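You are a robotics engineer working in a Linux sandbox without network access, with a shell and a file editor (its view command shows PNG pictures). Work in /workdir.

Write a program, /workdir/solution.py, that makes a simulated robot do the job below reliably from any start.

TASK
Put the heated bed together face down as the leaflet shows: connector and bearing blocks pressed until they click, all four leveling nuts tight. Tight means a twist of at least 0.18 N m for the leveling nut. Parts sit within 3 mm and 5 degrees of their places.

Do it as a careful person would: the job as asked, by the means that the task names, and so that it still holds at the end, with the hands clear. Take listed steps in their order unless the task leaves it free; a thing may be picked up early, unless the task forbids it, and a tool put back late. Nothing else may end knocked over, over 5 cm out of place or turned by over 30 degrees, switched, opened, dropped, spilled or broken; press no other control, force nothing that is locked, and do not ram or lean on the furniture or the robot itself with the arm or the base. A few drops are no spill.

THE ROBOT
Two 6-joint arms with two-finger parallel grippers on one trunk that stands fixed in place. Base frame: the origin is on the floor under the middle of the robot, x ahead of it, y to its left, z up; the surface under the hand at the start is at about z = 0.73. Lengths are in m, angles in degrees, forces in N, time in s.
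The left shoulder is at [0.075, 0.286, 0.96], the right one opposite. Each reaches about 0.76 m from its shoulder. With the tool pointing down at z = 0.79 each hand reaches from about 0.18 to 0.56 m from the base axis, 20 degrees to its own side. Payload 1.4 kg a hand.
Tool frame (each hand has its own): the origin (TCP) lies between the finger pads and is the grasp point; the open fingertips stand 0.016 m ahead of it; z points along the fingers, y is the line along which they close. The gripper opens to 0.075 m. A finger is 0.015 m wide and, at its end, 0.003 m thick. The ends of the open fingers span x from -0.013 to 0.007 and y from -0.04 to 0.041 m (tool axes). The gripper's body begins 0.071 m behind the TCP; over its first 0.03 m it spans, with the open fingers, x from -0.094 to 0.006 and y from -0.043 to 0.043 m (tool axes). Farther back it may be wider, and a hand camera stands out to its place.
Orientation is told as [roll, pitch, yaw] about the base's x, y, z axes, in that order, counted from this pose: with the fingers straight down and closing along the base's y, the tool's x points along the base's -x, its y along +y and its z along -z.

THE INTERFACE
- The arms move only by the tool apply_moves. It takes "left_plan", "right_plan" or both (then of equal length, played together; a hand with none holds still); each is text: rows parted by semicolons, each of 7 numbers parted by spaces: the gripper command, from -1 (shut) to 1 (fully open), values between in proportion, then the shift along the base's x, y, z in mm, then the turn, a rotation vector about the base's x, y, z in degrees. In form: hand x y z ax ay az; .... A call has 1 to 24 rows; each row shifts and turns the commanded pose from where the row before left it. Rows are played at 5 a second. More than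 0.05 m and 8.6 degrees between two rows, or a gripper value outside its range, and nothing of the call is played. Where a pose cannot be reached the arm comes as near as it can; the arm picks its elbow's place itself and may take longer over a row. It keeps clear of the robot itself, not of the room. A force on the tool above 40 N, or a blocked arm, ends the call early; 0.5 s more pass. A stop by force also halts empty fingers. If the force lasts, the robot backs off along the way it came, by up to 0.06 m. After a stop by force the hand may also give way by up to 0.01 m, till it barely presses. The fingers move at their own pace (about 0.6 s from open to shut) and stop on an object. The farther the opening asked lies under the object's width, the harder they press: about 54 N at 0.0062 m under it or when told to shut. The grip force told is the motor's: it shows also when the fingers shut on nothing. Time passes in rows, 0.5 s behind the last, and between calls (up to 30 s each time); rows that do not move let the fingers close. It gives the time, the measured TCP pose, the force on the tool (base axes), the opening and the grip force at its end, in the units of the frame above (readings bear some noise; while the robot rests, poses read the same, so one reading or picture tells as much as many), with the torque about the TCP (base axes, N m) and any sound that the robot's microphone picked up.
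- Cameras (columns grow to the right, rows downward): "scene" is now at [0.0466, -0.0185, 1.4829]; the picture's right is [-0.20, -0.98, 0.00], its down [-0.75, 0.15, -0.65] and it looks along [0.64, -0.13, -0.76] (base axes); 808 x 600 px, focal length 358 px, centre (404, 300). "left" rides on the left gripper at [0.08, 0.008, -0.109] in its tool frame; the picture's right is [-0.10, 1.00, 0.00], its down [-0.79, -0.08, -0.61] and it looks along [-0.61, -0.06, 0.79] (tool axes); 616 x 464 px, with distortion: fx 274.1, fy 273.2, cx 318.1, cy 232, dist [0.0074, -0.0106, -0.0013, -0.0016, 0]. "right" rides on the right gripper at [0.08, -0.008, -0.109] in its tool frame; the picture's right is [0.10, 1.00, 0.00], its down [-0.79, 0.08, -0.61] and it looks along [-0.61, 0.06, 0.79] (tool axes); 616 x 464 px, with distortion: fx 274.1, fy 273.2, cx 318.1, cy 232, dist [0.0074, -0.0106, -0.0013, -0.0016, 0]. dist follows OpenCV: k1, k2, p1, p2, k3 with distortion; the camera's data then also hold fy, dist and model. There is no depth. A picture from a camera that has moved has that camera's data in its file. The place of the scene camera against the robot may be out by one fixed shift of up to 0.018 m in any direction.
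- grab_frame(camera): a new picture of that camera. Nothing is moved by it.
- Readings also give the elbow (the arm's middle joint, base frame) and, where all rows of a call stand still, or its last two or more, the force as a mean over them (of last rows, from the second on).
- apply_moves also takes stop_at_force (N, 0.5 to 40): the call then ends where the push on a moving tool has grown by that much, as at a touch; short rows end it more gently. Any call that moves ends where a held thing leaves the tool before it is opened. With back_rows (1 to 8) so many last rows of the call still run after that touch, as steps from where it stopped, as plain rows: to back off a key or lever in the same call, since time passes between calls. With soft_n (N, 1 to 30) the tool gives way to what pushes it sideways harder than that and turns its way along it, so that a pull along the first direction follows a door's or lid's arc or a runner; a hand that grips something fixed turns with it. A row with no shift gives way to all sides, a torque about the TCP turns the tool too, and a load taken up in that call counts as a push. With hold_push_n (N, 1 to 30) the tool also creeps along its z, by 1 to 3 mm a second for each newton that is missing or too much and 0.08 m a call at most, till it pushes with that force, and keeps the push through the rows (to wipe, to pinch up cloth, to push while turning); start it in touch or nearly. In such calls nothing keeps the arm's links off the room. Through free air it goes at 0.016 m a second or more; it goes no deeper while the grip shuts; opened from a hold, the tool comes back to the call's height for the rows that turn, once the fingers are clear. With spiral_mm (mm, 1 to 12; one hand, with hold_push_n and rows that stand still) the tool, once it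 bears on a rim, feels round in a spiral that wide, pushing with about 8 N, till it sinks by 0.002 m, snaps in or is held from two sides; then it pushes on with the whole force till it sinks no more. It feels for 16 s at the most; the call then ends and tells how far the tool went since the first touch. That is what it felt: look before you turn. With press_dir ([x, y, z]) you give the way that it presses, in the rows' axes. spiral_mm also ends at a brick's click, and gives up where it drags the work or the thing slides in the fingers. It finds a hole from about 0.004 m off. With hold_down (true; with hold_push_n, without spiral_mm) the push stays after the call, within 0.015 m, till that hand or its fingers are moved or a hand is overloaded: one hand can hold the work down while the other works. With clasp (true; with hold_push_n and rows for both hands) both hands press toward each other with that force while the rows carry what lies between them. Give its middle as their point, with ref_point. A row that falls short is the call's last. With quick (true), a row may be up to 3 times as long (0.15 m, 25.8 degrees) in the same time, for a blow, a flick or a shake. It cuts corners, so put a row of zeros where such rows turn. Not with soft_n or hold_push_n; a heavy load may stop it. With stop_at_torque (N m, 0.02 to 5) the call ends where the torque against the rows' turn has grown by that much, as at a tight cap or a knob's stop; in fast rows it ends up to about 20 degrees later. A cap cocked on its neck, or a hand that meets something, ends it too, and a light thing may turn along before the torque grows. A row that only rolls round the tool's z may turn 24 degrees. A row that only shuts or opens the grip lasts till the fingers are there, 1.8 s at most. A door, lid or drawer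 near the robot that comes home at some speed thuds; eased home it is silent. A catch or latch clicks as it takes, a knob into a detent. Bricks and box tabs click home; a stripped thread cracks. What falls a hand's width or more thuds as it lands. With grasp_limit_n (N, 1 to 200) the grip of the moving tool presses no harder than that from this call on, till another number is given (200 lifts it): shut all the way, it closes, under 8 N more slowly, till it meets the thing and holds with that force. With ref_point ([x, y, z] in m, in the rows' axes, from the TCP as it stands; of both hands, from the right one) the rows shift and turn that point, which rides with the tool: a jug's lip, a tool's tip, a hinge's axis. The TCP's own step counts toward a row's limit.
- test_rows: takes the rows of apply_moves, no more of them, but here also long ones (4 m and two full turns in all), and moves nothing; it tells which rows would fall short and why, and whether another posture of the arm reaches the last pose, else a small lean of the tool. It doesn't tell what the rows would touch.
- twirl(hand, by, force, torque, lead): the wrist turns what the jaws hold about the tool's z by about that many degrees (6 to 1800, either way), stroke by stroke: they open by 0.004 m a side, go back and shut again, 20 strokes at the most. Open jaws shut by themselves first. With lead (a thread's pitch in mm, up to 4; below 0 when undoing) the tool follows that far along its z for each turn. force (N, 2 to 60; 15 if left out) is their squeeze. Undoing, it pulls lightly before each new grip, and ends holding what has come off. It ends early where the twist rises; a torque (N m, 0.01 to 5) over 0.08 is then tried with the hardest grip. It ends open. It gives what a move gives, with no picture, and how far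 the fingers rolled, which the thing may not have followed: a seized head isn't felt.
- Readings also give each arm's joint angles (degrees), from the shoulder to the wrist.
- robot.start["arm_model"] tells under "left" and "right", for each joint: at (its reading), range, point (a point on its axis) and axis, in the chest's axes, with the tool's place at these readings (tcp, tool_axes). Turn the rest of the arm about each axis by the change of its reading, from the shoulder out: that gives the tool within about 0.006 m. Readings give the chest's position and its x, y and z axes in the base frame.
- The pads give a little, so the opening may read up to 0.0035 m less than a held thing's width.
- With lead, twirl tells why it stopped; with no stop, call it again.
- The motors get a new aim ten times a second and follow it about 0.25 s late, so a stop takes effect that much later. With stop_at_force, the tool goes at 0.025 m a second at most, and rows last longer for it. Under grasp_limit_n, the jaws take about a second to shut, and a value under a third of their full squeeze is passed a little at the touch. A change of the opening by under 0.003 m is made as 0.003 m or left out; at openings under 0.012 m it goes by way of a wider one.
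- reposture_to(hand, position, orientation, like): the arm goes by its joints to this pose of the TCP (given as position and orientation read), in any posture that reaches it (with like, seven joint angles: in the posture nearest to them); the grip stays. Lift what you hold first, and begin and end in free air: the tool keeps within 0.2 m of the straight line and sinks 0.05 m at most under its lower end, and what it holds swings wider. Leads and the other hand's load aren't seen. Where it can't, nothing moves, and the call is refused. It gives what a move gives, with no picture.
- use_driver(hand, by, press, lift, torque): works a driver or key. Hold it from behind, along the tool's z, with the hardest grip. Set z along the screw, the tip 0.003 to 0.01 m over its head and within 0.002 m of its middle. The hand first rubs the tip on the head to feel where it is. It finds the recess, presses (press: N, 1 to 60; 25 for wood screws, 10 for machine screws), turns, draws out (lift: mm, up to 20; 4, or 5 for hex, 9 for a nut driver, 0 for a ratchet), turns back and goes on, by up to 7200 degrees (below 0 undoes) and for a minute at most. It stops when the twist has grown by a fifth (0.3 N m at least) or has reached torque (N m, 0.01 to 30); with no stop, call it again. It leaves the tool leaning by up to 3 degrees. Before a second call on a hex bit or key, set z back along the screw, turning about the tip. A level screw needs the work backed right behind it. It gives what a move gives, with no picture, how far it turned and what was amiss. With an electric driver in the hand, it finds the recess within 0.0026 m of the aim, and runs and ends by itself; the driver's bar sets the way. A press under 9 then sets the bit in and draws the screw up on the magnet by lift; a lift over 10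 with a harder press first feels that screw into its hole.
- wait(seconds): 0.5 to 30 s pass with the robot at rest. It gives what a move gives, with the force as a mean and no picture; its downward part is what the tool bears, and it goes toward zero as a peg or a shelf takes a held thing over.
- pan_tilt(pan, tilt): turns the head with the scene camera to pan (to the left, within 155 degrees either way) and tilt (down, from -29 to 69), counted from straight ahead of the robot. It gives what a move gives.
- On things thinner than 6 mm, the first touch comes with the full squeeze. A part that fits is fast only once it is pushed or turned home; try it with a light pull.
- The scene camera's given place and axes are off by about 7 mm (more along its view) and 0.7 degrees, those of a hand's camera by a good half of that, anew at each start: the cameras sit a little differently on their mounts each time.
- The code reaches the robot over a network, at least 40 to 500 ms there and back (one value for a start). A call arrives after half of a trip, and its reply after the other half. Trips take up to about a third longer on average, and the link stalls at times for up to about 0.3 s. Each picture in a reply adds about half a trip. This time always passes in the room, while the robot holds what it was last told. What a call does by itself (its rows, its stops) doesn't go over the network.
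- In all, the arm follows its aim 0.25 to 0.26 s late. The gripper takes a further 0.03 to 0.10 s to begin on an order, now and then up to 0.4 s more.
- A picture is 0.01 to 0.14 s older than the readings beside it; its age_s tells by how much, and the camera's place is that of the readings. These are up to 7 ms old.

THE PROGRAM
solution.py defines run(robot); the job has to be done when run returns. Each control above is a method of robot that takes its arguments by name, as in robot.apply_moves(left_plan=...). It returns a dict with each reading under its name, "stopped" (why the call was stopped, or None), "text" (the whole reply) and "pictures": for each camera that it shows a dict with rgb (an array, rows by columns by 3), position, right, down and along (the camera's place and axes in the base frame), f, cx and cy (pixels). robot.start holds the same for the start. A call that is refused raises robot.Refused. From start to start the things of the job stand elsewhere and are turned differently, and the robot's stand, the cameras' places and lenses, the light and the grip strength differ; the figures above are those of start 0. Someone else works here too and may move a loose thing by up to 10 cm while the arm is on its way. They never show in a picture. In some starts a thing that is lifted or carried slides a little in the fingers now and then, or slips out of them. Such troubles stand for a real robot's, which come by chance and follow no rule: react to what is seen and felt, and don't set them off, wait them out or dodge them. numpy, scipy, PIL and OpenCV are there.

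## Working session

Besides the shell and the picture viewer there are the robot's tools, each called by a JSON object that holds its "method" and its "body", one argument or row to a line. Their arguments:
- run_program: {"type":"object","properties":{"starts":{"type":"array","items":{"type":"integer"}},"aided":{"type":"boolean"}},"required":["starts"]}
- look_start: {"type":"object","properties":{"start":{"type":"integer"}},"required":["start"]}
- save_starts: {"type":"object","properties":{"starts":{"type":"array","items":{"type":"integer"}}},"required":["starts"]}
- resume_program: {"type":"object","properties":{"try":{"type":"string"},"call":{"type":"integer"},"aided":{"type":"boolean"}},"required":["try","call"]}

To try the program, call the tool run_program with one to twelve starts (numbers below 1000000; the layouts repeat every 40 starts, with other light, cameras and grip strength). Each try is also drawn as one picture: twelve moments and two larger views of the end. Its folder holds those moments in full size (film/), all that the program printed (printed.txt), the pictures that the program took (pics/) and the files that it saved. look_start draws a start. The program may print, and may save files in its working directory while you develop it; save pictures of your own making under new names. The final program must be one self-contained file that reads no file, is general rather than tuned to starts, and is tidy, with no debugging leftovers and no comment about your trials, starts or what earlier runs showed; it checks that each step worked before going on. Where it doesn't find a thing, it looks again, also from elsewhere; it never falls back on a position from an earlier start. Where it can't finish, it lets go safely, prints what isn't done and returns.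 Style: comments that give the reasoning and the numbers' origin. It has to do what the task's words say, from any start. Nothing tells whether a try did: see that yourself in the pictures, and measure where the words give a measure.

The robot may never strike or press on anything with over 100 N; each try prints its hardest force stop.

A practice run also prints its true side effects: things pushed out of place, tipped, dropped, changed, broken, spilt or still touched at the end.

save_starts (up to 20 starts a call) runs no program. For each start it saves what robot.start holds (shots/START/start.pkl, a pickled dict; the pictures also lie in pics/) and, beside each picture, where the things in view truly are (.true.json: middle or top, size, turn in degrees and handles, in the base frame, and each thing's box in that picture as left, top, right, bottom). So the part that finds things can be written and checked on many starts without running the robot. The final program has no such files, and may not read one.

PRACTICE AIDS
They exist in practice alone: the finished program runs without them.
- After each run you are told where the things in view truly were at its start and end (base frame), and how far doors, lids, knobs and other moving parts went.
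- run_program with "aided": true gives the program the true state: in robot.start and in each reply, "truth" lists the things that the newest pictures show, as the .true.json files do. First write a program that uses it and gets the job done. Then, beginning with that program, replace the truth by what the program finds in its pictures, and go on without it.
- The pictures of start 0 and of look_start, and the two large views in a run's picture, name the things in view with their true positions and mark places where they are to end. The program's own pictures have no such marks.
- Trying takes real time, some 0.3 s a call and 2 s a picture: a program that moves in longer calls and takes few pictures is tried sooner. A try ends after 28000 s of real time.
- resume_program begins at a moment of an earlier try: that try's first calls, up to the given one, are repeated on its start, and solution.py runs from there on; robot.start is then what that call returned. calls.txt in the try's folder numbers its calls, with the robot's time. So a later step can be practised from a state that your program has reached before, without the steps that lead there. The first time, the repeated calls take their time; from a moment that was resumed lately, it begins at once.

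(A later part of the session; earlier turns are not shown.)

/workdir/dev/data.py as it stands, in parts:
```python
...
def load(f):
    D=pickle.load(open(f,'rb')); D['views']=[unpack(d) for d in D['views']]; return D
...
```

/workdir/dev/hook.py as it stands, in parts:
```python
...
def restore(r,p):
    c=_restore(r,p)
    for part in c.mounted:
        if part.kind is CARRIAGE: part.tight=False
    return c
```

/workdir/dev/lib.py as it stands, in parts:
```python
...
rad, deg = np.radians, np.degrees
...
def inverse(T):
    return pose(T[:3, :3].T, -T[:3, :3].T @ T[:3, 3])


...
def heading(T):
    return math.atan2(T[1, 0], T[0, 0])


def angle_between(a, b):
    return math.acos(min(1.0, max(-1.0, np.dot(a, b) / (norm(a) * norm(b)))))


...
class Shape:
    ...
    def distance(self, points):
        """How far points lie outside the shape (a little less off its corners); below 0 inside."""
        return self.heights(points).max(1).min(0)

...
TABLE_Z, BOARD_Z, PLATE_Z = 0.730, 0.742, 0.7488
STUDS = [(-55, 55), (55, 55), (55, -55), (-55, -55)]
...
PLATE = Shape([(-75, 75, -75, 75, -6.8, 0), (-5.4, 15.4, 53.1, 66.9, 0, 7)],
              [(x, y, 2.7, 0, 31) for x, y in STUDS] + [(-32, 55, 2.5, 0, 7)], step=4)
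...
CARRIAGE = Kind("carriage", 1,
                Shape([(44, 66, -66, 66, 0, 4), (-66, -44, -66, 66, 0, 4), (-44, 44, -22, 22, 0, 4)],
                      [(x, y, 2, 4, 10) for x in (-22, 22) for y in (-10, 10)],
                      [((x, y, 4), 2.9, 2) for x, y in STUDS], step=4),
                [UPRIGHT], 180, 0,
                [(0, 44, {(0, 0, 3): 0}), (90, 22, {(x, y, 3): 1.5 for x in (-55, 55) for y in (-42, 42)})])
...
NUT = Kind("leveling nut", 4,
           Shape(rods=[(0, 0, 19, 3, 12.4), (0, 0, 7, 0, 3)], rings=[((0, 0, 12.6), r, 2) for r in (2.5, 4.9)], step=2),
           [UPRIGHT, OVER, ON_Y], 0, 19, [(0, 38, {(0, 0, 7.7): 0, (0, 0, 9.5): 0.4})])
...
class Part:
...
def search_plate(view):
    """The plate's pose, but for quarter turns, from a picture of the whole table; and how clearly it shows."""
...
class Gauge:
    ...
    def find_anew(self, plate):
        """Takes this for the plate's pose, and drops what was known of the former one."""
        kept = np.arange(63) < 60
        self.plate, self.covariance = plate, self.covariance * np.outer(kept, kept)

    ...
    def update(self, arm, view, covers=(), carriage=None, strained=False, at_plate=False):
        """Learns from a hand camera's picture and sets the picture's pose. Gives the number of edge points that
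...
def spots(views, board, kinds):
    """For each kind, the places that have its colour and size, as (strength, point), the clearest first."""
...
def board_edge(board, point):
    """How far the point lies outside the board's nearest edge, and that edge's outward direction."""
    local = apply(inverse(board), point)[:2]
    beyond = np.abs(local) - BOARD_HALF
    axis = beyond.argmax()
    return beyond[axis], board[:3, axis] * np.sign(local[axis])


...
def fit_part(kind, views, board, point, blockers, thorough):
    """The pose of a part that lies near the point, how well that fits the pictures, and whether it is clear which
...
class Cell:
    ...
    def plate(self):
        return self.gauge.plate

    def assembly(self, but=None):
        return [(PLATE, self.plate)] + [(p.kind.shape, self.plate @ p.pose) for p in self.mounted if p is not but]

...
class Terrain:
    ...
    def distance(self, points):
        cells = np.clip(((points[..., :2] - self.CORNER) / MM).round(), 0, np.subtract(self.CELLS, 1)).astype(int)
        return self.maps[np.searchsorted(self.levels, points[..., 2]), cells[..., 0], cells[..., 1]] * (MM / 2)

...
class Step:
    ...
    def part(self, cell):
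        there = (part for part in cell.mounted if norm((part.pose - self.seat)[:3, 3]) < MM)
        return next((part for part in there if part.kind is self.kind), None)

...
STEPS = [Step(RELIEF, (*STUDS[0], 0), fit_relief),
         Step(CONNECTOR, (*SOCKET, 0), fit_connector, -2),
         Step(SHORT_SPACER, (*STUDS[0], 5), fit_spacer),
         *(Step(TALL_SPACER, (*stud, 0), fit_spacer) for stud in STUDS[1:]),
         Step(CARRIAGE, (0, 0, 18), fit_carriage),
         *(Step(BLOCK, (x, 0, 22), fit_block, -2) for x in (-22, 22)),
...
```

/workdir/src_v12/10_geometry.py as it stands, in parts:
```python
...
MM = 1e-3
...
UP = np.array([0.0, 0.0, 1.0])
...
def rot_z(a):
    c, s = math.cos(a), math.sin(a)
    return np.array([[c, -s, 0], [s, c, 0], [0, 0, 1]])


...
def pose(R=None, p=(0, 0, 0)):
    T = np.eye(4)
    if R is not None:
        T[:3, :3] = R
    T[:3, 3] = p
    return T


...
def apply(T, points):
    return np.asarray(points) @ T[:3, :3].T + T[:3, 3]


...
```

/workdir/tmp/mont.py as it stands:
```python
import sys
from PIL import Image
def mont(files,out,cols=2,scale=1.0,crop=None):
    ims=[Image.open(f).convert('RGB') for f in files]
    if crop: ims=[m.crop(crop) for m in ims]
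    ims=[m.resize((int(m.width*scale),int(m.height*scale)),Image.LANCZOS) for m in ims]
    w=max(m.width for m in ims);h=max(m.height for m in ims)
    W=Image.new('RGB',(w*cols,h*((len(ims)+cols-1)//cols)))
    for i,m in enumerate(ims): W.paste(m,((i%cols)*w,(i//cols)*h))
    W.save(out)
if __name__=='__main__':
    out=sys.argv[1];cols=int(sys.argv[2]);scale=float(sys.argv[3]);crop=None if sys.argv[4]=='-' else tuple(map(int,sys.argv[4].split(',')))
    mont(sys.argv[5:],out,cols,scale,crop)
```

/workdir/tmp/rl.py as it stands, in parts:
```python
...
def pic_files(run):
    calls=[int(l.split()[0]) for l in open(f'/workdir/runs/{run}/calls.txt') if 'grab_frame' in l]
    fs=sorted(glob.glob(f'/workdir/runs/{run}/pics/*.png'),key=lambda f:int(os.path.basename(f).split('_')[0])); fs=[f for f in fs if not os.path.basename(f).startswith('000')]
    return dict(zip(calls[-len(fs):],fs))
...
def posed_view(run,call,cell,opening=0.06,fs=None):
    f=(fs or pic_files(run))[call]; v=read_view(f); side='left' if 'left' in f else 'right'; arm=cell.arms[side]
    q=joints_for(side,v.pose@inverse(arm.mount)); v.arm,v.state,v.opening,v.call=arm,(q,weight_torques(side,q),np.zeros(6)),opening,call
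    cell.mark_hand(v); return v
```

```bash
cd /workdir; cat > tmp/n3.py <<'E'
exec(open('/workdir/tmp/rl.py').read())
run='045_start154'; cell=restore(None,'/workdir/tmp/c154.pkl'); fs=pic_files(run)
print(cell.board[:3,3]*1e3, deg(heading(cell.board)))
for cs in ([46,48,50,53,55,57],[128,130,132,135,137,139],[1303,1305,1307,1310,1312,1314],[1371,1373,1375,1378,1380,1382],[1413,1415,1417,1420,1422,1424]):
    vs=[posed_view(run,c,cell,0.06,fs) for c in cs]
    f=spots(vs,cell.board,[NUT])[NUT]
    print(cs[0],[(round(float(s),2),*(p[:2]*1e3).round().astype(int).tolist(), int(board_edge(cell.board,p)[0]*1e3)) for s,p in f[:16]])
E
OMP_NUM_THREADS=1 timeout 200 python3 -u tmp/n3.py
python3 - <<'E'
import json,glob,numpy as np
# how far beyond the board do parts lie in the 40 layouts, and which lean
for n in range(40):
    t=json.load(open(glob.glob(f'/workdir/shots/{n}/**/*scene*.true.json',recursive=True)[0]))['things']
    b=[x for x in t if 'board' in x['name']][0]; a=np.radians(b['yaw']); R=np.array([[np.cos(a),-np.sin(a)],[np.sin(a),np.cos(a)]])
    out=[]
    for x in t:
        if x is b: continue
        l=(np.array(x['centre'][:2])-b['centre'][:2])@R; d=(np.abs(l)-(.35,.15)).max()
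        if d>-0.005 or x['tilt'] not in (0,90): out.append(f"{x['name'].split()[-1]}({x['centre'][0]:.2f},{x['centre'][1]:.2f}) out{d*1e3:.0f} t{x['tilt']}")
    print(n,len(t),out)
E
```

```text
[492.5  -7.5 742. ] -90.00000000000001
46 [(0.94, 530, -175, -112), (0.93, 383, -300, -39), (0.89, 623, -53, -19), (0.34, 550, 475, 132), (0.33, 523, 485, 142), (0.24, 475, 485, 142), (0.21, 283, -533, 174), (0.2, 283, -548, 189), (0.2, 453, 475, 132), (0.2, 648, -265, 5), (0.19, 598, 497, 154), (0.18, 468, 582, 239), (0.17, 658, -600, 242), (0.16, 543, 27, -99), (0.16, 550, -80, -92), (0.15, 443, -93, -99)]
128 [(0.94, 383, -298, -39), (0.92, 530, -175, -112), (0.88, 623, -55, -19), (0.49, 553, 470, 127), (0.4, 533, 477, 134), (0.33, 578, 475, 132), (0.31, 348, -423, 64), (0.27, 495, 482, 139), (0.27, 510, 480, 137), (0.26, 460, 475, 132), (0.23, 405, 437, 94), (0.2, 648, -265, 5), (0.17, 645, -40, 2), (0.16, 485, 587, 244), (0.16, 550, -83, -92), (0.16, 578, -600, 242)]
1303 [(0.66, 425, -83, -82), (0.63, 495, 2, -147), (0.57, 418, -60, -74), (0.56, 375, 20, -32), (0.53, 398, 40, -54), (0.42, 550, 470, 127), (0.4, 488, 47, -145), (0.33, 393, -20, -49), (0.32, 513, -65, -129), (0.31, 523, 482, 139), (0.31, 505, -50, -137), (0.29, 448, -580, 222), (0.25, 475, 485, 142), (0.22, 648, -265, 5), (0.21, 578, 472, 129), (0.21, 378, -533, 174)]
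1371 [(0.74, 440, -108, -97), (0.65, 375, -5, -32), (0.53, 360, -40, -17), (0.48, 450, 37, -107), (0.4, 458, 7, -114), (0.33, 480, -3, -137), (0.32, 515, -58, -127), (0.3, 358, -428, 69), (0.27, 518, 485, 142), (0.26, 225, -558, 199), (0.2, 645, -265, 2), (0.2, 453, 477, 134), (0.19, 475, 487, 144), (0.16, 470, 582, 239), (0.16, 400, 565, 222), (0.15, 490, 570, 227)]
1413 [(0.7, 368, -48, -24), (0.69, 438, -113, -94), (0.65, 465, 22, -122), (0.61, 360, -20, -17), (0.53, 430, -98, -87), (0.44, 548, 475, 132), (0.37, 505, -43, -137), (0.33, 518, 485, 142), (0.27, 455, 477, 134), (0.26, 578, 475, 132), (0.22, 478, 487, 144), (0.21, 395, 562, 219), (0.21, 390, -68, -47), (0.21, 468, 585, 242), (0.2, 645, -268, 2), (0.17, 488, 572, 229)]
0 15 ['spacer(0.37,0.03) out16 t0', 'spacer(0.48,0.26) out14 t0', 'spacer(0.38,0.16) out14 t90', 'block(0.36,-0.20) out28 t0', 'nut(0.38,-0.29) out7 t40', 'nut(0.38,-0.12) out10 t25']Traceback (most recent call last):
  File "<stdin>", line 10, in <module>
KeyError: 'tilt'
```

```bash
cd /workdir; python3 - <<'E'
import json,glob,numpy as np
for n in range(40):
    t=json.load(open(glob.glob(f'/workdir/shots/{n}/**/*scene*.true.json',recursive=True)[0]))['things']
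    b=[x for x in t if 'work board' in x['name']][0]; a=np.radians(b['yaw']); R=np.array([[np.cos(a),-np.sin(a)],[np.sin(a),np.cos(a)]])
    out=[]
    for x in t:
        if x is b or 'tilt' not in x: continue
        l=(np.array(x['centre'][:2])-b['centre'][:2])@R; e=(np.abs(l)-(.35,.15)); d=e.max()
        side='S' if e.argmax()==0 else ('far' if x['centre'][0]>b['centre'][0] else 'near')
        if d>0.03 or x['tilt'] not in (0,90) or (d>0 and side=='far'): out.append(f"{x['name'].split()[-1]}({x['centre'][0]:.2f},{x['centre'][1]:.2f}) {side}{d*1e3:.0f} t{x['tilt']}")
    print(n,len(t),out)
E
```

```text
0 15 ['nut(0.38,-0.29) near7 t40', 'nut(0.38,-0.12) near10 t25']
1 16 ['spacer(0.29,0.27) S30 t0']
2 16 ['relief(0.37,0.06) near23 t21', 'spacer(0.34,0.17) near52 t0', 'spacer(0.34,0.23) near55 t0', 'nut(0.35,-0.23) near36 t0']
3 15 ['relief(0.38,0.12) near6 t22', 'spacer(0.31,0.19) near80 t0']
4 15 ['relief(0.28,0.20) near15 t17', 'block(0.25,0.01) near39 t0']
5 15 ['spacer(0.26,0.02) near35 t0', 'block(0.27,-0.27) near19 t24', 'nut(0.27,-0.17) near18 t19']
6 15 ['spacer(0.29,0.34) near95 t0', 'nut(0.38,-0.10) near10 t25']
7 15 ['nut(0.31,-0.04) near34 t0']
8 16 ['spacer(0.26,0.10) near34 t0', 'spacer(0.40,0.44) S36 t0']
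9 16 ['spacer(0.38,-0.00) near60 t0', 'key(0.54,0.72) S475 t0']
10 15 []
11 15 ['spacer(0.37,0.39) S37 t0', 'spacer(0.33,0.14) near59 t0', 'block(0.36,-0.27) near35 t90', 'nut(0.35,-0.06) near42 t0']
12 15 ['spacer(0.32,0.22) near75 t0']
13 16 ['spacer(0.29,0.00) near46 t0', 'block(0.33,-0.16) near12 t27', 'tray(0.53,0.64) S390 t0']
14 15 ['spacer(0.30,0.29) near40 t0', 'nut(0.33,-0.19) near6 t43']Traceback (most recent call last):
  File "<stdin>", line 4, in <module>
IndexError: list index out of range
```

```bash
cd /workdir; python3 - <<'E'
import json,glob,numpy as np
for n in range(15,40):
    t=json.load(open(glob.glob(f'/workdir/shots/{n}/**/*scene*.true.json',recursive=True)[0]))['things']
    bs=[x for x in t if 'work board' in x['name']]
    if not bs: print(n,'no board',[x['name'] for x in t][:3]); continue
    b=bs[0]; a=np.radians(b['yaw']); R=np.array([[np.cos(a),-np.sin(a)],[np.sin(a),np.cos(a)]])
    out=[]
    for x in t:
        if x is b or 'tilt' not in x: continue
        l=(np.array(x['centre'][:2])-b['centre'][:2])@R; e=(np.abs(l)-(.35,.15)); d=e.max()
        side='S' if e.argmax()==0 else ('far' if x['centre'][0]>b['centre'][0] else 'near')
        if d>0.03 or x['tilt'] not in (0,90) or (d>0 and side=='far'): out.append(f"{x['name'].split()[-1]}({x['centre'][0]:.2f},{x['centre'][1]:.2f}) {side}{d*1e3:.0f} t{x['tilt']}")
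    print(n,len(t),out)
E
```

```text
15 no board ['heated bed plate', 'strain relief', 'tall bed spacer']
16 16 ['spacer(0.30,-0.00) near41 t0', 'spacer(0.26,0.30) near79 t0', 'connector(0.30,0.03) near41 t90', 'nut(0.33,-0.23) near7 t40']
17 15 ['spacer(0.29,0.31) near48 t0', 'spacer(0.24,0.26) near95 t0']
18 16 ['spacer(0.25,0.24) near40 t0', 'spacer(0.24,0.12) near55 t0', 'block(0.25,-0.07) near43 t0', 'nut(0.28,-0.16) near11 t24']
19 15 ['block(0.30,-0.07) near40 t0']
20 15 ['spacer(0.30,0.21) near39 t0', 'spacer(0.29,0.40) near52 t0']
21 15 ['spacer(0.30,0.38) near35 t0']
22 15 ['spacer(0.49,0.44) S37 t0']
23 15 ['block(0.38,-0.13) near15 t28', 'nut(0.34,-0.07) near45 t0']
24 16 ['spacer(0.52,0.23) far85 t0', 'leaflet(0.68,-0.36) far144 t0']
25 16 ['spacer(0.31,0.37) near79 t0', 'block(0.35,-0.09) near37 t0', 'nut(0.39,-0.16) near5 t46']
26 15 ['spacer(0.42,0.43) S44 t0', 'nut(0.39,-0.13) near12 t24']
27 16 ['spacer(0.28,0.10) near64 t0']
28 16 ['spacer(0.21,0.26) near84 t0']
29 15 ['spacer(0.34,0.26) near52 t0', 'nut(0.35,0.05) near43 t0']
30 15 ['relief(0.28,0.24) near9 t33']
31 15 ['nut(0.30,-0.05) near42 t0', 'nut(0.33,-0.14) near7 t41']
32 15 ['spacer(0.35,0.22) near44 t0']
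33 15 ['nut(0.31,-0.06) near31 t0']
34 15 ['spacer(0.48,0.38) S31 t0', 'nut(0.65,-0.26) far5 t46']
35 16 ['nut(0.31,-0.01) near31 t0']
36 16 ['relief(0.33,-0.02) near13 t18', 'spacer(0.29,0.16) near54 t0', 'spacer(0.34,0.29) S34 t0', 'tray(0.53,0.64) S388 t0']
37 15 ['relief(0.33,0.06) near9 t24']
38 15 ['nut(0.34,-0.17) near5 t46', 'nut(0.33,-0.28) near7 t40']
39 15 ['spacer(0.24,0.18) near44 t0', 'nut(0.29,-0.14) near6 t44']
```

```bash
cd /workdir; python3 - <<'E'
import glob,re,collections
st=collections.defaultdict(lambda:[0,0]); odd=[]
for f in sorted(glob.glob('runs/0[34]*/log.txt')):
    if int(f.split('/')[1][:3])<37: continue
    L=open(f).read().splitlines()
    idx=[i for i,l in enumerate(L) if l.startswith('=====')]+[len(L)]
    for a,b in zip(idx,idx[1:]):
        l=L[a]
        if 'leveling nut' in l and 'aside' not in l and 'rake' not in l:
            m=re.search(r'tilts (\S+) (\S+)',l); tr=[x for x in L[a:b] if x.startswith('TROUBLE')]
            if 'final' in l:
                k=round(float(m[2])/6)*6; st[k][0]+=1; st[k][1]+=bool(tr)
                if tr or k>36: odd.append((f.split('/')[1],k,[t[:90] for t in tr[:2]]))
            else: odd.append((f.split('/')[1],'via',l[:170]))
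print(sorted(st.items()))
for o in odd: print(o)
E
for s in 150 151 152 153 154 155 156 157 158 159; do echo $s $(tail -n1 runs/045_start$s/calls.txt); done
```

```text
[(0, [1, 1]), (6, [3, 1]), (12, [23, 1]), (18, [85, 4]), (24, [19, 1]), (30, [16, 2]), (36, [8, 1]), (42, [1, 0]), (48, [1, 1])]
('037_start66', 18, ['TROUBLE the leveling nut or the plate is not where it should be @ do do screw_down stroke ', 'TROUBLE the leveling nut or the plate is not where it should be @ do do screw_down tighten'])
('037_start66', 30, ['TROUBLE the leveling nut or the plate is not where it should be @ do do screw_down stroke '])
('037_start66', 30, ['TROUBLE the leveling nut or the plate is not where it should be @ do do screw_down stroke '])
('037_start71', 18, ['TROUBLE the leveling nut or the plate is not where it should be @ do do screw_down approac'])
('037_start71', 18, ['TROUBLE no leveling nut is found @ do do mount choose_carry 3301.4 assemble do', 'TROUBLE no leveling nut is found @ do do mount choose_carry 3508.4 assemble do'])
('037_start74', 'via', '===== 1998.2 leveling nut  cost 7.7 right from [ 648.8 -268.4  747.3] 41.73 to [ 422.5 -321.3  761. ] 90.0 tilts 44.16 6.0 [-9.   0.   8.6] 38.0 [-13.  37. 108.  35.   5.')
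('037_start74', 48, ['TROUBLE the leveling nut or the plate is not where it should be @ do do screw_down approac', 'TROUBLE no grip brings the leveling nut to its place @ do do mount choose_carry 2561.4 ass'])
('037_start77', 12, ['TROUBLE the leveling nut or the plate is not where it should be @ do do screw_down approac'])
('037_start77', 36, ['TROUBLE the leveling nut does not sit in the fingers as it should @ do do mount take look ', 'TROUBLE the leveling nut is not where it was set down 1747.8 assemble take_stock free_hand'])
('040_start105', 0, ['TROUBLE the leveling nut does not go on 2006.5 assemble do mount put_on fit_nut start_on'])
('040_start82', 42, [])
('041_start80', 6, ['TROUBLE the leveling nut is no longer where it was 1954.8 assemble do mount take'])
('043_start96', 24, ['TROUBLE the leveling nut does not go on 1995.6 assemble do mount put_on fit_nut start_on'])
('043_start98', 18, ['TROUBLE the leveling nut or the plate is not where it should be 2508.6 assemble do screw_d', 'TROUBLE the bed plate is not to be made out 2548.6 assemble take_stock check_plate'])
150 1375 2521.6 s apply_moves
151 1333 2398.3 s apply_moves
152 1504 2740.3 s apply_moves
153 1300 2333.5 s apply_moves
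154 1630 3058.2 s apply_moves
155 1346 2490.2 s apply_moves
156 1393 2602.9 s apply_moves
157 1381 2465.1 s apply_moves
158 1500 2608.8 s apply_moves
159 1371 2687.3 s apply_moves
```

```bash
cd /workdir; cat src/85_nuts.py; cat dev/full.py dev/opt.py; cat build.py
```

```text
# ---------------------------------------------------------------------------
# The nuts: six turns of 0.8 mm, then tight. The tool's roll axis passes 44 mm
# beside the fingertips, so a turn of the upright hand takes the whole arm along,
# whose friction drags the plate about. Tilted by 15 degrees, the wrist stays over
# the nut, and only its soft joints move.
# ---------------------------------------------------------------------------

NUT_WIDTH, STROKE_OPENING, THREAD_LENGTH = 38 * MM, 48 * MM, START_HEIGHTS[NUT]
TIGHT = 0.30  # N m over the wrist's own friction; the task asks 0.18, and the reading is good to about 0.05


def turn_about(arm, centre, angle, drop, **options):
    """Turns the tool about the vertical through the centre, lowering it at once by drop, as far as the arm
    reaches. False if it was stopped."""
    start, way = arm.tool(), [arm.q]
    for t in eased(int(abs(angle) / rad(6.7)) + 1):
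        q = arm.solve(shifted(turned(start, rot_z(angle * t), centre), -drop * min(1, 4 * t) * UP), -RESERVE)
        if q is None:
            break
        way.append(q)
    return arm.glide(way[1:] or way, **options)


def fit_nut(hold, seat):
    """Onto the stud's tip, and a first turn in the grip that carried it, so that it stays when that opens."""
    start_on(hold, seat, feel_top(hold, seat, 9), 2.7, 1.6, (0.6, 1.5, 30))
    arm, centre = hold.arm, (hold.cell.plate @ seat)[:3, 3]
    turns = -rad(np.arange(0, 46, 5))
    rooms = Terrain(hold.cell.things()).room([turned(arm.tool(), rot_z(a), centre) for a in turns], NUT_WIDTH)
    turn_about(arm, centre, turns[max(np.cumprod(rooms > MM).sum() - 1, 0)], 3 * MM)


class Spanner:
    """A hand that works a mounted nut by strokes, each from the azimuth first down to last."""

    def __init__(self, cell, nut):
        self.cell, self.nut, self.terrain = cell, nut, Terrain(cell.things())
        best = (np.inf,)
        for arm, tilt in itertools.product(cell.arms.values(), rad([12, 17, 22, 27, 33])):
            azimuths = bearing(arm, self.seat) + rad(np.arange(-150, 151, 5))
            tools = np.array([self.tool(azimuth, tilt, 0) for azimuth in azimuths])
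            room = self.terrain.room(tools, STROKE_OPENING)
            costs = np.where(room > 1.5 * MM, posture_costs(arm, tools) + 2 * np.exp(-room / (3 * MM)), np.inf)
            for last, n in itertools.product(range(len(costs)), range(6, 38, 2)):
                if last + n < len(costs):
                    cost = costs[last:last + n + 1].max() + 60 / n + ((tilt - rad(16)) / rad(12)) ** 2
                    best = min(best, (cost, arm, tilt, azimuths[last + n], azimuths[last]), key=lambda b: b[0])
        if not np.isfinite(best[0]):
            raise Trouble("no hand has room to turn the leveling nut")
        _, self.arm, self.tilt, self.first, self.last = best
        self.friction = []  # the twist that was read at the ends of free strokes
        P('  spanner', self.arm.side, best[0], 'tilt', deg(self.tilt), 'az', deg(self.first - bearing(self.arm, self.seat)), deg(self.last - bearing(self.arm, self.seat)))  #D

    @property
    def seat(self):
        return apply(self.cell.plate, self.nut.pose[:3, 3])

    def tool(self, azimuth, tilt=None, height=None):
        """The fingertips reach 3.5 mm past the middle of the nut's rim, and a little less far the more the hand is
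        tilted, which keeps their corners off the carriage."""
        tilt, height = tilt or self.tilt, self.nut.raised if height is None else height
        R = tool_axes(azimuth, tilt)
        return pose(R, self.seat + (height + 7.7 * MM + max(tilt - rad(17), 0) * 8 * MM) * UP - 12.5 * MM * R[:, 2])

    def azimuth(self):
        ahead = heading(self.arm.tool() @ pose(POINTING_DOWN))
        middle = (self.first + self.last) / 2
        return middle + (ahead - middle + np.pi) % (2 * np.pi) - np.pi

    def look(self):
        """Measures the plate, which a stroke may have pushed, and how high the nut still is."""
        cell, nut = self.cell, self.nut
        cell.gauge.loosen(1.5 * MM, rad(1.5))
        view = cell.look(self.arm, at_plate=True)
        seat = cell.plate @ nut.pose
        sight = Sight(view, NUT, cell.assembly(but=nut))
        expected = shifted(seat, nut.raised * UP)
        T, score = refine([sight], expected, spread((0.3, 0.3, 1), 0.5), reaches=(6, 4, 3, 2, 1.5))
        P('  nut', self.arm.reply['time'], score, view.on_plate, mmdeg(difference(T, seat)), 'gap', mmdeg(self.arm.gap(self.tool(self.azimuth()), TCP))[:3], truth_gap(cell, Part(NUT, seat))); shot(view, NUT, T, f'{score:.2f} {view.on_plate}')  #D
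        if score < (0.25 if view.on_plate else 0.5):
            raise Trouble("the leveling nut or the plate is not where it should be")
        nut.raised = float(np.clip(T[2, 3] - seat[2, 3], 0, THREAD_LENGTH + MM))

    def approach(self, azimuth):
        self.cell.use(self.arm).set_opening(STROKE_OPENING, 12)
        hover_over(self.arm, self.terrain, self.tool(azimuth), STROKE_OPENING, 14 * MM)
        self.look()
        descend(self.arm, self.tool(azimuth), 4 * MM)

    def grip_at(self, azimuth, squeeze):
        """Goes round the nut with open fingers, and takes hold of it."""
        arm, start = self.arm, self.azimuth()
        arm.anchor(arm.q)  # long turns leave the robot's command a few tenths of a mm off each time
        shares = eased(int(abs(azimuth - start) / rad(7)) + 1)
        # A finger that strays onto a bearing block would swing the bed about the nut, which takes some 0.4 N m.
        guard = {"stop_at_torque": 0.22} if len(shares) > 3 else {}
        if not arm.glide([arm.reach(self.tool(start + (azimuth - start) * t)) for t in shares], **guard):
            raise Trouble("a finger has met something on its way round the leveling nut")
        self.look()
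        arm.aim(self.tool(azimuth), TCP, (2 * MM, rad(3), rad(15)), (-1 * MM, 1.5 * MM), 4)
        arm.set_opening(0, squeeze)
        if not grips_it(arm, NUT_WIDTH):
            raise Trouble("the fingers did not get hold of the leveling nut")

    def stroke(self):
        """Turns the nut on in a light grip. False if it met resistance."""
        arm = self.arm
        self.grip_at(self.first, 12)
        free = turn_about(arm, self.seat, self.last - self.azimuth(), 1.5 * MM, stop_at_torque=0.12)
        P('  stroke', free, deg(self.azimuth() - self.last), arm.reading('force'), arm.reading('wrist_torque'))  #D
        if free:
            self.friction.append(arm.reading("wrist_torque")[2])
        arm.set_opening(STROKE_OPENING)
        return free

    def undo(self):
        """A stroke the other way, for a nut that has begun askew."""
        self.grip_at(self.last, FIRM)
        turn_about(self.arm, self.seat, self.first - self.azimuth(), 0)
        self.arm.set_opening(STROKE_OPENING)

    def tighten(self):
        """Turns on, bearing down with 10 N so that the plate does not turn along, until the twist is enough.
        That rises by about 0.012 N m a degree, and no step goes over half the way. False if the stroke ends first."""
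        arm, friction = self.arm, np.clip(np.median(self.friction or [0.1]), 0.04, 0.12)
        self.look()
        settle(arm, self.tool(self.azimuth()))
        arm.set_opening(0, FIRM)
        start, angle, tight = arm.tool(), rad(8), 0
        down, end = arm.strain(-10 * UP, apply(inverse(start), self.seat)), self.azimuth() - self.last + rad(10)
        while tight < 2 and angle < end:  # a single reading may be noise
            q = arm.solve(turned(start, rot_z(-angle), self.seat), -RESERVE)
            if q is None or not arm.play([q + down] * 2) or not grips_it(arm, NUT_WIDTH):
                break
            P('  twist', deg(angle), deg(difference(arm.tool(), start)[5]), arm.reading('force'), arm.reading('wrist_torque'), friction)  #D
            lacking = friction + TIGHT - arm.reading("wrist_torque")[2]
            tight += lacking < 0
            angle += rad(np.clip(lacking / 0.03, 2, 8))
        arm.play([arm.q + down / 2, arm.q])
        arm.set_opening(STROKE_OPENING, 12)
        return tight == 2


def screw_down(cell, nut):
    spanner, binds = Spanner(cell, nut), 0
    spanner.approach(spanner.first)
    for _ in range(int(12 * 2 * np.pi / (spanner.first - spanner.last))):  # twice the turns that the thread takes
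        if spanner.stroke():
            binds = 0
            continue
        binds += 1
        rise(spanner.arm, 20 * MM)
        spanner.approach(spanner.first)
        if nut.raised < THREAD_LENGTH / 2 and spanner.tighten():
            nut.raised, nut.tight = 0.0, True
            rise(spanner.arm, 35 * MM)
            cell.gauge.loosen(2 * MM, rad(2))
            return
        if nut.raised > THREAD_LENGTH / 2 and binds % 3 == 0:
            spanner.undo()
            spanner.undo()
    raise Trouble("the leveling nut does not get tight")
_run=run
class Enough(BaseException): pass
_checkpoint=checkpoint
SEEN=[0]
def checkpoint(cell,name):
    _checkpoint(cell,name); SEEN[0]+=1
    if int(name)>=globals().get('UNTIL',99) or cell.robot.time>globals().get('LIMIT',5000): raise Enough
def run(robot):
    try: _run(counted(robot))
    except Enough: print('enough')
    P('END',ROBOT[0].calls,ROBOT[0].time,'cpu',time.process_time())
FROM='043_start107/c01_296.pkl'; UNTIL=3; LIMIT=3000
"""build.py final -> solution.py without lines marked #D;  build.py a b -> with them and dev/a.py, dev/b.py appended."""
import sys,glob,re
s=''.join(open(f).read() for f in sorted(glob.glob('/workdir/src/*.py')))
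clean=''.join(l for l in s.splitlines(True) if not l.rstrip().endswith('#D'))
open('/workdir/dev/lib.py','w').write(clean)
if sys.argv[1:]==['final']: s=clean
else:
    for d in sys.argv[1:]: s+='\n\n'+open(f'/workdir/dev/{d}.py').read()
compile(s,'solution.py','exec'); compile(clean,'clean','exec'); open('/workdir/solution.py','w').write(s); print('built',len(s.splitlines()),'lines; long:',[i+1 for i,l in enumerate(clean.splitlines()) if len(l)>120])
```

```bash
cd /workdir; cat tmp/pp.py; python3 tmp/pp.py 045_start154 3 0.7 1330 1332 1334 1338 1353 1359; sed -n 1330,1362p runs/045_start154/calls.txt | tr '\n' ';'
```

```text
"""pp.py RUN cols scale call...: montage of the full pictures of these calls (lo-hi ranges allowed)"""
import glob,os,sys
sys.path.insert(0,'/workdir/tmp')
from mont import mont
run=sys.argv[1]
calls=[int(l.split()[0]) for l in open(f'/workdir/runs/{run}/calls.txt') if 'grab_frame' in l]
fs=sorted(glob.glob(f'/workdir/runs/{run}/pics/*.png'),key=lambda f:int(os.path.basename(f).split('_')[0])); fs=[f for f in fs if not os.path.basename(f).startswith('000')]
d=dict(zip(calls[-len(fs):],fs)); sel=[]
for a in sys.argv[4:]:
    lo,hi=(a.split('-')+[a])[:2]; sel+=[c for c in d if int(lo)<=c<=int(hi)]
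print(sel)
mont([d[c] for c in sel],'/workdir/tmp/m.jpg',int(sys.argv[2]),float(sys.argv[3]))
[1330, 1332, 1334, 1338, 1353, 1359]
1330 2440.0 s grab_frame;1331 2443.8 s apply_moves;1332 2443.8 s grab_frame;1333 2446.6 s apply_moves;1334 2446.7 s grab_frame;1335 2452.7 s apply_moves;1336 2455.5 s apply_moves;1337 2456.3 s reposture_to;1338 2456.4 s grab_frame;1339 2457.8 s apply_moves;1340 2459.0 s apply_moves;1341 2460.2 s apply_moves;1342 2461.5 s apply_moves;1343 2462.7 s apply_moves;1344 2463.8 s apply_moves;1345 2465.0 s apply_moves;1346 2466.2 s apply_moves;1347 2467.4 s apply_moves;1348 2468.6 s apply_moves;1349 2469.8 s apply_moves;1350 2471.1 s apply_moves;1351 2471.9 s reposture_to;1352 2473.1 s apply_moves;1353 2473.1 s grab_frame;1354 2475.2 s apply_moves;1355 2476.7 s apply_moves;1356 2478.1 s apply_moves;1357 2480.2 s apply_moves;1358 2482.5 s apply_moves;1359 2482.5 s grab_frame;1360 2487.3 s apply_moves;1361 2487.4 s grab_frame;1362 2489.1 s apply_moves;
```

View /workdir/tmp/m.jpg

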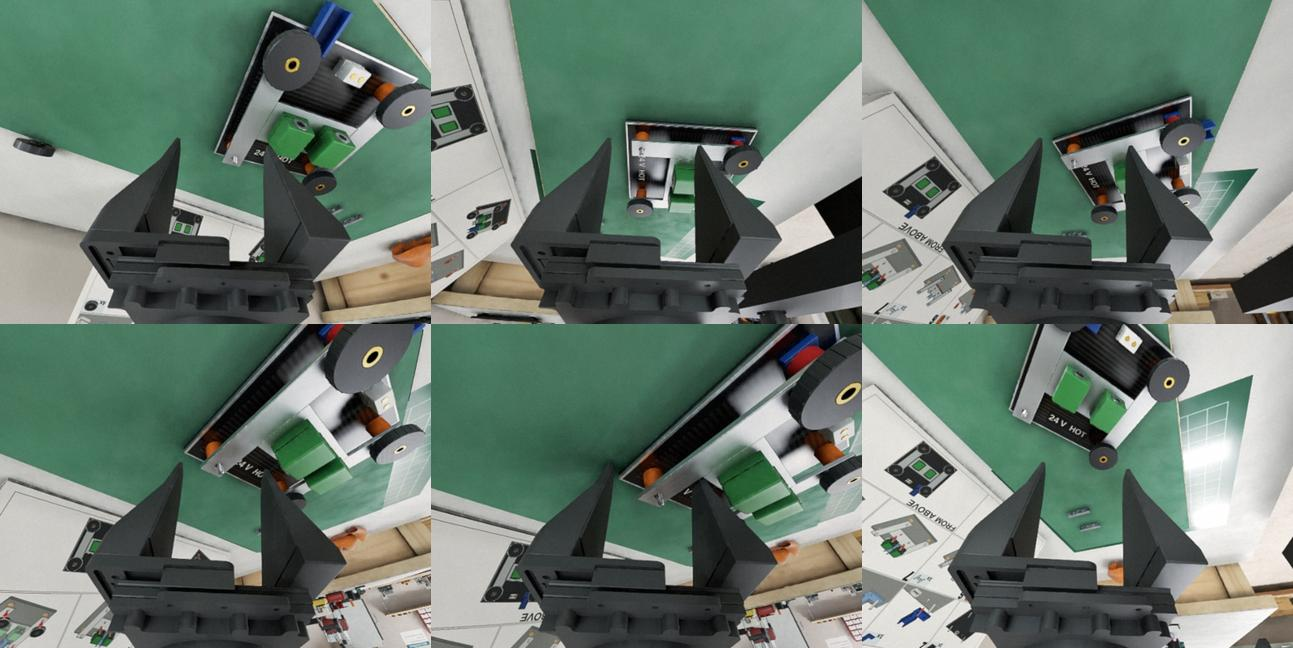

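```bash
cd /workdir; sed -n 1,58p src/15_parts.py; sed -n 80,130p src/15_parts.py; grep -n 'def \|^class ' src/30_plate.py src/80_fitting.py; sed -n '/^def in_place/,/^def [a-z]*_[a-z]*(/p' src/80_fitting.py | head -80
```

```text
# ---------------------------------------------------------------------------
# The things of the job, in mm, measured by fitting edges in close-up pictures.
# A part's origin is under its middle (the relief's: under its stud hole), as it
# stands in the assembly. The plate's origin is the middle of its upper face,
# with the socket towards +y. The board's +y points away from the robot.
# ---------------------------------------------------------------------------

# Heights are counted from the plate, which the cameras measure best; the table is "at about 0.73".
TABLE_Z, BOARD_Z, PLATE_Z = 0.730, 0.742, 0.7488
STUDS = [(-55, 55), (55, 55), (55, -55), (-55, -55)]
SOCKET = (5, 60)
BOARD = Shape([(-350, 350, -150, 150, -12, 0)], step=20)
BOARD_HALF = BOARD.corners[:, :2].max(0)
PLATE = Shape([(-75, 75, -75, 75, -6.8, 0), (-5.4, 15.4, 53.1, 66.9, 0, 7)],
              [(x, y, 2.7, 0, 31) for x, y in STUDS] + [(-32, 55, 2.5, 0, 7)], step=4)
# The leaflet leans back by 27 degrees from a foot 50 mm behind the board; here as four steps.
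LEAFLET = Shape([(-260, 260, 185 + z / 2, 400, -12, z + 65) for z in (0, 65, 130, 195)], step=100)
# The two rails on which the carriage waits, in its axes.
RAILS = Shape([(x - 5, x + 5, -32, 32, -9, -0.5) for x in (-29, 29)], step=20)


class Kind:
    """A kind of part. rests: the ways it can lie, as turns from upright. period: the turn about its upright
    after which it looks the same, 0 if it is round. spot: its radius as a spot of colour on the table.
    holds: where it can be pinched: the turn of the closing line from its y, its width there, and points in
    the middle between the pads, each with a cost for being a poorer one."""

    def __init__(self, name, count, shape, rests, period, spot, holds):
        self.name, self.count, self.shape, self.period, self.spot = name, count, shape, rad(period), spot * MM
        self.rests, self.holds = [rot(rad(r)) for r in rests], holds


def spacer_shape(height):
    return Shape(rods=[(0, 0, 7.8, 0, height)], rings=[((0, 0, z), 2.8, 2) for z in (0, height)])


UPRIGHT, OVER, ON_X, ON_Y = (0, 0, 0), (180, 0, 0), (0, 90, 0), (90, 0, 0)
RELIEF = Kind("strain relief", 1,
              Shape([(-9, 32, -8, 8, 0, 4.8), (13.6, 30.5, 8, 38, 0, 4), (13.6, 16, 8, 38, 0, 13),
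                     (28.1, 30.5, 8, 38, 0, 13)],
                    rings=[((x, 0, z), 2.8, 2) for x in (0, 23) for z in (0, 4.8)], step=2),
              [UPRIGHT, (0, 100, 0), (153, 0, 0), OVER, ON_Y, (-90, 0, 0)], 360, 18,
              [(90, 16.9, {(22, 17, 8): 0, (22, 23, 8): 0.3, (22, 30, 7): 1}),
               (0, 16, {(-2, 0, 5): 0.5, (2, 0, 5): 0.5})])
CONNECTOR = Kind("connector", 1,
                 Shape([(-9, 9, -6, 6, 7, 20), (-8, 8, -4.5, 4.5, 0, 7)],
                       rings=[((x, 0, 20), 1.8, 2) for x in (-4.2, 4.2)], step=1.3),
                 [UPRIGHT, OVER, ON_X, ON_Y], 180, 11,
                 [(0, 12, {(0, 0, 15): 0}), (90, 18, {(0, 0, 15): 0, (0, -2.5, 14): 0.4, (0, 2.5, 14): 0.4})])
SHORT_SPACER = Kind("short spacer", 1, spacer_shape(13), [UPRIGHT, ON_Y], 0, 9, [(0, 16, {(0, 0, 7.5): 0})])
TALL_SPACER = Kind("tall spacer", 3, spacer_shape(18), [UPRIGHT, ON_Y], 0, 10,
                   [(0, 16, {(0, 0, 9): 0, (0, 0, 12): 0.1})])
CARRIAGE = Kind("carriage", 1,
                Shape([(44, 66, -66, 66, 0, 4), (-66, -44, -66, 66, 0, 4), (-44, 44, -22, 22, 0, 4)],
                      [(x, y, 2, 4, 10) for x in (-22, 22) for y in (-10, 10)],
                      [((x, y, 4), 2.9, 2) for x, y in STUDS], step=4),

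class Part:
    def __init__(self, kind, T):
        self.kind, self.pose = kind, T
        self.raised, self.tight = 0.0, False  # once mounted: how high it still sits, and whether it is done with

    @property
    def centre(self):
        return apply(self.pose, self.kind.shape.centre)


def lowest(kind, T):
    return apply(T, kind.shape.corners)[:, 2].min()


def highest(kind, T):
    return apply(T, kind.shape.corners)[:, 2].max()


def finger(opening, side):
    """The corners of one finger, in mm: 3 mm thick at its tip, 26 mm at its root on the camera's side."""
    return np.array([(x, side * (opening / MM / 2 + y), z) for x, z, thick in
                     ((6.5, 16, 3), (-7, 16, 3), (6.5, -58, 26), (-94, -58, 9)) for y in (0, thick)])


@functools.lru_cache(None)
def gripper_points(opening_mm):
    """Points on the skin of the hand, close together near the fingertips; and for each, how far it has to keep
    from things beside it and below it. That grows by 4 in 100 from the tips, for a lean of 2 degrees, and
    beyond the fingers also makes up for the gaps between the points."""
    points = []
    for side in (1, -1):
        corners = finger(opening_mm * MM, side)
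        for z in (16, 13, 10, 6, 2, -3, -9, -16, -24, -34, -46, -58):
            share = (16 - z) / 74
            near = corners[0:2] + share * (corners[4:6] - corners[0:2])
            far = corners[2:4] + share * (corners[6:8] - corners[2:4])
            points += [a + t * (b - a) for a, b in zip(near, far) for t in np.linspace(0, 1, 3 + int(6 * share))]
    on_fingers = len(points)
    points += itertools.product(np.linspace(-94, 6, 5), np.linspace(-45, 45, 4), (-62, -101))  # body
    points += itertools.product((-76, -12), (-32, 32), (-140, -200))                           # wrist
    camera = rot_y(rad(-38))  # a 30 mm cube behind the lens, which sits 8 mm to one side or the other
    points += [camera @ p + (80, 0, -109) for p in itertools.product((-16, 16), (-25, 0, 25), (1, -32))]
    points = np.array(points, float)
    lean = 0.04 * np.maximum(np.hypot(points[:, 0], points[:, 2] - 16) - 7, 0)
    beyond = np.arange(len(points)) >= on_fingers
    return points * MM, (lean + 8 * beyond) * MM, (1.2 + lean + 2 * beyond) * MM
src/30_plate.py:18:def plate_contrast(view, poses, sigma, counted=slice(None)):
src/30_plate.py:31:def search_plate(view):
src/30_plate.py:33:    def best(xs, ys, turns):
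src/30_plate.py:43:def socket_side(view, T):
src/30_plate.py:57:def rim_points(view, T, reach, hidden):
src/30_plate.py:80:def fit_pose(expected, doubt, step, groups, sigma, rounds=3):
src/30_plate.py:100:def covered(points, eye, covers):
src/30_plate.py:108:def rim_hidden(T, covers):
src/30_plate.py:115:class PlateFit:
src/30_plate.py:119:    def __init__(self, view, expected, covers, carriage):
src/30_plate.py:124:    def posed(self, step):
src/30_plate.py:130:    def carriage_match(self, poses, sigma):
src/30_plate.py:141:    def draw(self, doubt):
src/30_plate.py:155:    def fit(self, doubt, step, widest):
src/30_plate.py:173:class Gauge:
src/30_plate.py:176:    def __init__(self, arms, plate):
src/30_plate.py:180:    def forget(self, share):
src/30_plate.py:185:    def find_anew(self, plate):
src/30_plate.py:191:    def push(shift, turn):
src/30_plate.py:194:    def loosen(self, shift, turn):
src/30_plate.py:198:    def update(self, arm, view, covers=(), carriage=None, strained=False, at_plate=False):
src/30_plate.py:203:        def seen_from_camera(change):
src/80_fitting.py:13:def off_seat(hold, seat, **options):
src/80_fitting.py:21:def line_up(hold, entry, within):
src/80_fitting.py:55:def feel_top(hold, seat, top):
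src/80_fitting.py:75:def start_on(hold, seat, entry, deep, pitch, within, twist=0):
src/80_fitting.py:99:def slide_home(hold, seat):
src/80_fitting.py:108:def press(arm, point):
src/80_fitting.py:122:def press_in(hold):
src/80_fitting.py:131:def fit_relief(hold, seat):
src/80_fitting.py:138:def fit_spacer(hold, seat):
src/80_fitting.py:143:def fit_carriage(hold, seat):
src/80_fitting.py:148:def fit_block(hold, seat):
src/80_fitting.py:164:def fit_connector(hold, seat):
src/80_fitting.py:197:def seated(kind, seat):
src/80_fitting.py:204:def put_on(hold, seat, fit):
src/80_fitting.py:223:def press_home(cell, part):
src/80_fitting.py:226:    def top():
src/80_fitting.py:248:def in_place(cell, part, views=()):
src/80_fitting.py:269:def has_gone(cell, part, views):
def in_place(cell, part, views=()):
    """Whether a mounted part shows at its seat, within the 3 mm and 5 degrees of the task, in one of these
    pictures or else in one of two more."""
    views, kind = list(views), part.kind
    for i in range(len(views) + 2):
        if i == len(views):
            centre = apply(cell.plate, part.centre)
            views.append(cell.look_at(cell.nearer_arm(centre), centre, views))
        seat = shifted(cell.plate @ part.pose, part.raised * UP)
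        sight = Sight(views[i], kind, cell.assembly(but=part))
        T, score = refine([sight], seat, spread((0.5, 0.5, 2), (1.5, 1.5, 2)), reaches=(5, 4, 3, 2, 1.5))
        off = difference(T, seat)
        P('  in place?', kind.name, score, mmdeg(off), views[i].on_plate, truth_gap(cell, Part(kind, seat))); shot(views[i], kind, T, f'in {score:.2f}')  #D
        if views[i].on_plate is not None and score > FITS:
            if norm(off[:3]) < 2.5 * MM and norm(off[3:6 if kind.period else 5]) < rad(4):
                return True
    if all(view.on_plate is None for view in views[-2:]):
        raise Trouble("the bed plate is no longer where it was")
    return False


def has_gone(cell, part, views):
```

```bash
cd /workdir; sed -n '/^class Shape/,/^[a-zA-Z]/p' src/10_geometry.py | head -90; cat > tmp/n4.py <<'E'
exec(open('/workdir/tmp/rl.py').read())
run='045_start154'; cell=restore(None,'/workdir/tmp/c154.pkl'); fs=pic_files(run)
cell.mounted=[Part(s.kind,s.seat) for s in STEPS if not (s.kind is NUT and False)]
# plate pose at the end: search from the wide view
v=posed_view(run,1359,cell,0.06,fs)
T,c=search_plate(v); print(T[:3,3]*1e3,deg(heading(T)),c, deg(heading(cell.plate)))
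k=round((heading(cell.plate)-heading(T))/(np.pi/2)); 
for kk in (k-1,k,k+1):
    cell.gauge.find_anew(T@pose(rot_z(kk*np.pi/2)))
    covers=[(PLATE, pose(p=-2 * MM * UP))] + [(part.kind.shape, part.pose) for part in cell.mounted]
    print(kk,deg(heading(cell.plate)),[apply(cell.plate,np.array([*s,0])*MM)[:2]*1e3 for s in STUDS])
E
OMP_NUM_THREADS=1 timeout 200 python3 -u tmp/n4.py
```

```text
class Shape:
    """All sizes in mm. boxes: (x0, x1, y0, y1, z0, z1); rods: upright cylinders (x, y, r, z0, z1);
    rings and lines: drawn on a face, as (centre, r, axis) and (start, end). step: between edge points."""

    def __init__(self, boxes=(), rods=(), rings=(), lines=(), step=1.5):
        self.rods, self.step = np.array(rods, float).reshape(-1, 5) * MM, step * MM
        circle = np.array([(math.cos(a), math.sin(a)) for a in np.arange(16) * np.pi / 8])
        solids = [list(itertools.product(b[:2], b[2:4], b[4:])) for b in boxes]
        solids += [[(x + r * c, y + r * s, z) for c, s in circle for z in ends] for x, y, r, *ends in rods]
        self.solids = [np.array(s, float) * MM for s in solids]
        self.corners = np.vstack(self.solids)
        self.centre = 0.5 * (self.corners.min(0) + self.corners.max(0))
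        self.radius = np.linalg.norm(self.corners - self.centre, axis=1).max()
        planes = [np.unique(ConvexHull(s).equations.round(7), axis=0) for s in self.solids]
        most = max(map(len, planes))
        self.planes = np.array([p[np.arange(most) % len(p)] for p in planes])
        samples = [self.box_edges(np.reshape(b, (3, 2)) * MM) for b in boxes]
        circles = [((x, y, z), r, 2) for x, y, r, *ends in rods for z in ends] + list(rings)
        samples += [self.circle(np.array(c) * MM, r * MM, axis) for c, r, axis in circles]
        for a, b in np.array(lines) * MM:
            samples += [np.r_[a + unit(b - a) * t, unit(b - a)] for t in self.spread(0, norm(b - a))]
        self.points, self.tangents = np.hsplit(np.vstack(samples), 2)

    def spread(self, a, b):
        n = max(1, int((b - a) / self.step + 0.3))
        return a + (b - a) * (np.arange(n) + 0.5) / n

    def box_edges(self, box):
        """Points and tangents on a box's edges, where the whole shape really has a crease."""
        out = []
        for along in range(3):
            u, v = (along + 1) % 3, (along + 2) % 3
            for a, b in itertools.product(box[u], box[v]):
                t = self.spread(*box[along])
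                rows = np.zeros((len(t), 6))
                rows[:, along], rows[:, u], rows[:, v], rows[:, 3 + along] = t, a, b, 1
                filled = sum(self.distance(rows[:, :3] + 0.2 * MM * (i * np.eye(3)[u] + j * np.eye(3)[v])) < 0
                             for i in (-1, 1) for j in (-1, 1))
                out.append(rows[filled % 2 == 1])
        return np.vstack(out)

    def circle(self, centre, r, axis):
        n = max(14, int(2 * np.pi * r / self.step))
        a = np.arange(n)[:, None] * 2 * np.pi / n
        u, v = np.eye(3)[(axis + 1) % 3], np.eye(3)[(axis + 2) % 3]
        return np.hstack([centre + r * (np.cos(a) * u + np.sin(a) * v), np.cos(a) * v - np.sin(a) * u])

    def edges(self, eye):
        """The fixed edges and the outlines of the rods as seen from eye."""
        points, tangents = [self.points], [self.tangents]
        for x, y, r, z0, z1 in self.rods:
            towards = math.atan2(eye[1] - y, eye[0] - x)
            half = math.acos(min(1.0, r / max(1e-6, math.hypot(eye[0] - x, eye[1] - y))))
            z = self.spread(z0, z1)
            for a in (towards - half, towards + half):
                points.append(np.c_[np.full(len(z), x + r * math.cos(a)), np.full(len(z), y + r * math.sin(a)), z])
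                tangents.append(np.tile(UP, (len(z), 1)))
        return np.vstack(points), np.vstack(tangents)

    def heights(self, points):
        return self.planes[..., :3] @ np.transpose(points) + self.planes[..., 3:]

    def distance(self, points):
        """How far points lie outside the shape (a little less off its corners); below 0 inside."""
        return self.heights(points).max(1).min(0)

    def hides(self, points, eye, grow):
        """Whether the shape, grown by that much, stands between the points and the eye."""
        a, b = self.heights(points) - grow, self.heights([eye]) - grow
        cut = a / np.where(np.abs(a - b) < 1e-12, 1e-12, a - b)
        enters = np.where(a > 0, np.where(b > 0, 2.0, cut), 0.0).max(1)
        leaves = np.where((a <= 0) & (b > 0), cut, 1.0).min(1)
        return (enters < leaves).any(0)
[440.  -44.  748.8] 36.0 0.40629366 94.75813257172264
0 36.0 [array([363.2, -31.8]), array([452.2,  32.8]), array([516.8, -56.2]), array([ 427.8, -120.8])]
1 126.0 [array([ 427.8, -120.8]), array([363.2, -31.8]), array([452.2,  32.8]), array([516.8, -56.2])]
2 -144.00000000000003 [array([516.8, -56.2]), array([ 427.8, -120.8]), array([363.2, -31.8]), array([452.2,  32.8])]
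```

```bash
cd /workdir; cat > tmp/n4.py <<'E'
exec(open('/workdir/tmp/rl.py').read())
run='045_start154'; cell=restore(None,'/workdir/tmp/c154.pkl'); fs=pic_files(run)
cell.mounted=[Part(s.kind,s.seat) for s in STEPS[:-1]]
cell.gauge.find_anew(pose(rot_z(rad(126)),(.440,-.044,PLATE_Z)))
covers=[(PLATE, pose(p=-2 * MM * UP))] + [(part.kind.shape, part.pose) for part in cell.mounted]
carr=[p.pose for p in cell.mounted if p.kind is CARRIAGE][0]
def view(c):
    v=posed_view(run,c,cell,0.06,fs); v.on_plate=cell.gauge.update(v.arm,v,covers,carr); return v
for c in (1359,1296,1300,1361,1363,1368): print(c,view(c).on_plate,cell.plate[:3,3]*1e3,deg(heading(cell.plate)))
def clash(kind,T):
    pts=apply(T,kind.shape.points)
    return min(shape.distance(apply(inverse(W),pts)).min() for shape,W in cell.assembly())*1e3
for cs,pt in (((1317,1319,1321),(495,2)),((1330,1332,1334),(513,-65)),((1405,1407,1410),(515,-58)),((1441,1443,1445),(430,-98)),((1498,1500,1502),(510,-45)),((1533,1535,1537),(370,-45)),((1539,1541,1543),(510,-40))):
    vs=[view(c) for c in cs]; p=np.r_[pt,752]*MM
    for n,last in ((2,False),(3,True)):
        T,s,cl=fit_part(NUT,vs[:n],cell.board,p,cell.assembly(),last)
        print(cs,last,round(s,2),cl,apply(T,NUT.shape.centre)*1e3,round(deg(angle_between(T[:3,2],UP))),'clash',round(clash(NUT,T),1))
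E
OMP_NUM_THREADS=1 timeout 500 python3 -u tmp/n4.py
```

```text
1359 126 [440.  -44.  748.8] 126.0
1296 None [440.  -44.  748.8] 126.0
1300 None [440.  -44.  748.8] 126.0
1361 142 [440.  -44.  748.8] 126.0
1363 144 [440.  -44.  748.8] 126.0
1368 129 [440.  -44.  748.8] 126.0
(1317, 1319, 1321) False 0.56 True [496.5   3.4 739.9] 0 clash -2.7
(1317, 1319, 1321) True 0.36 True [481.5   9.4 764.8] 76 clash -3.2
(1330, 1332, 1334) False 0.42 False [512.7 -63.8 750.7] 167 clash -5.6
(1330, 1332, 1334) True 0.39 True [514.9 -63.7 752.2] 37 clash -5.0
(1405, 1407, 1410) False 0.35 True [523.6 -52.9 750.3] 90 clash -6.3
(1405, 1407, 1410) True 0.35 True [515.1 -61.3 753.4] 29 clash -4.7
(1441, 1443, 1445) False 0.33 True [432.9 -85.9 761. ] 90 clash -3.4
(1441, 1443, 1445) True 0.71 True [ 427.2 -120.5  777.5] 0 clash -0.5
(1498, 1500, 1502) False 0.31 True [516.2 -53.5 745.7] 94 clash -4.4
(1498, 1500, 1502) True 0.33 True [519.7 -30.9 738.3] 107 clash -2.9
(1533, 1535, 1537) False 0.3 True [371.  -53.6 762.9] 180 clash -3.5
(1533, 1535, 1537) True 0.35 True [372.9 -57.1 735. ] 108 clash -3.3
(1539, 1541, 1543) False 0.39 False [497.6 -47.4 762.4] 180 clash -5.5
(1539, 1541, 1543) True 0.58 True [520.3 -23.6 732.2] 115 clash -3.3
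```

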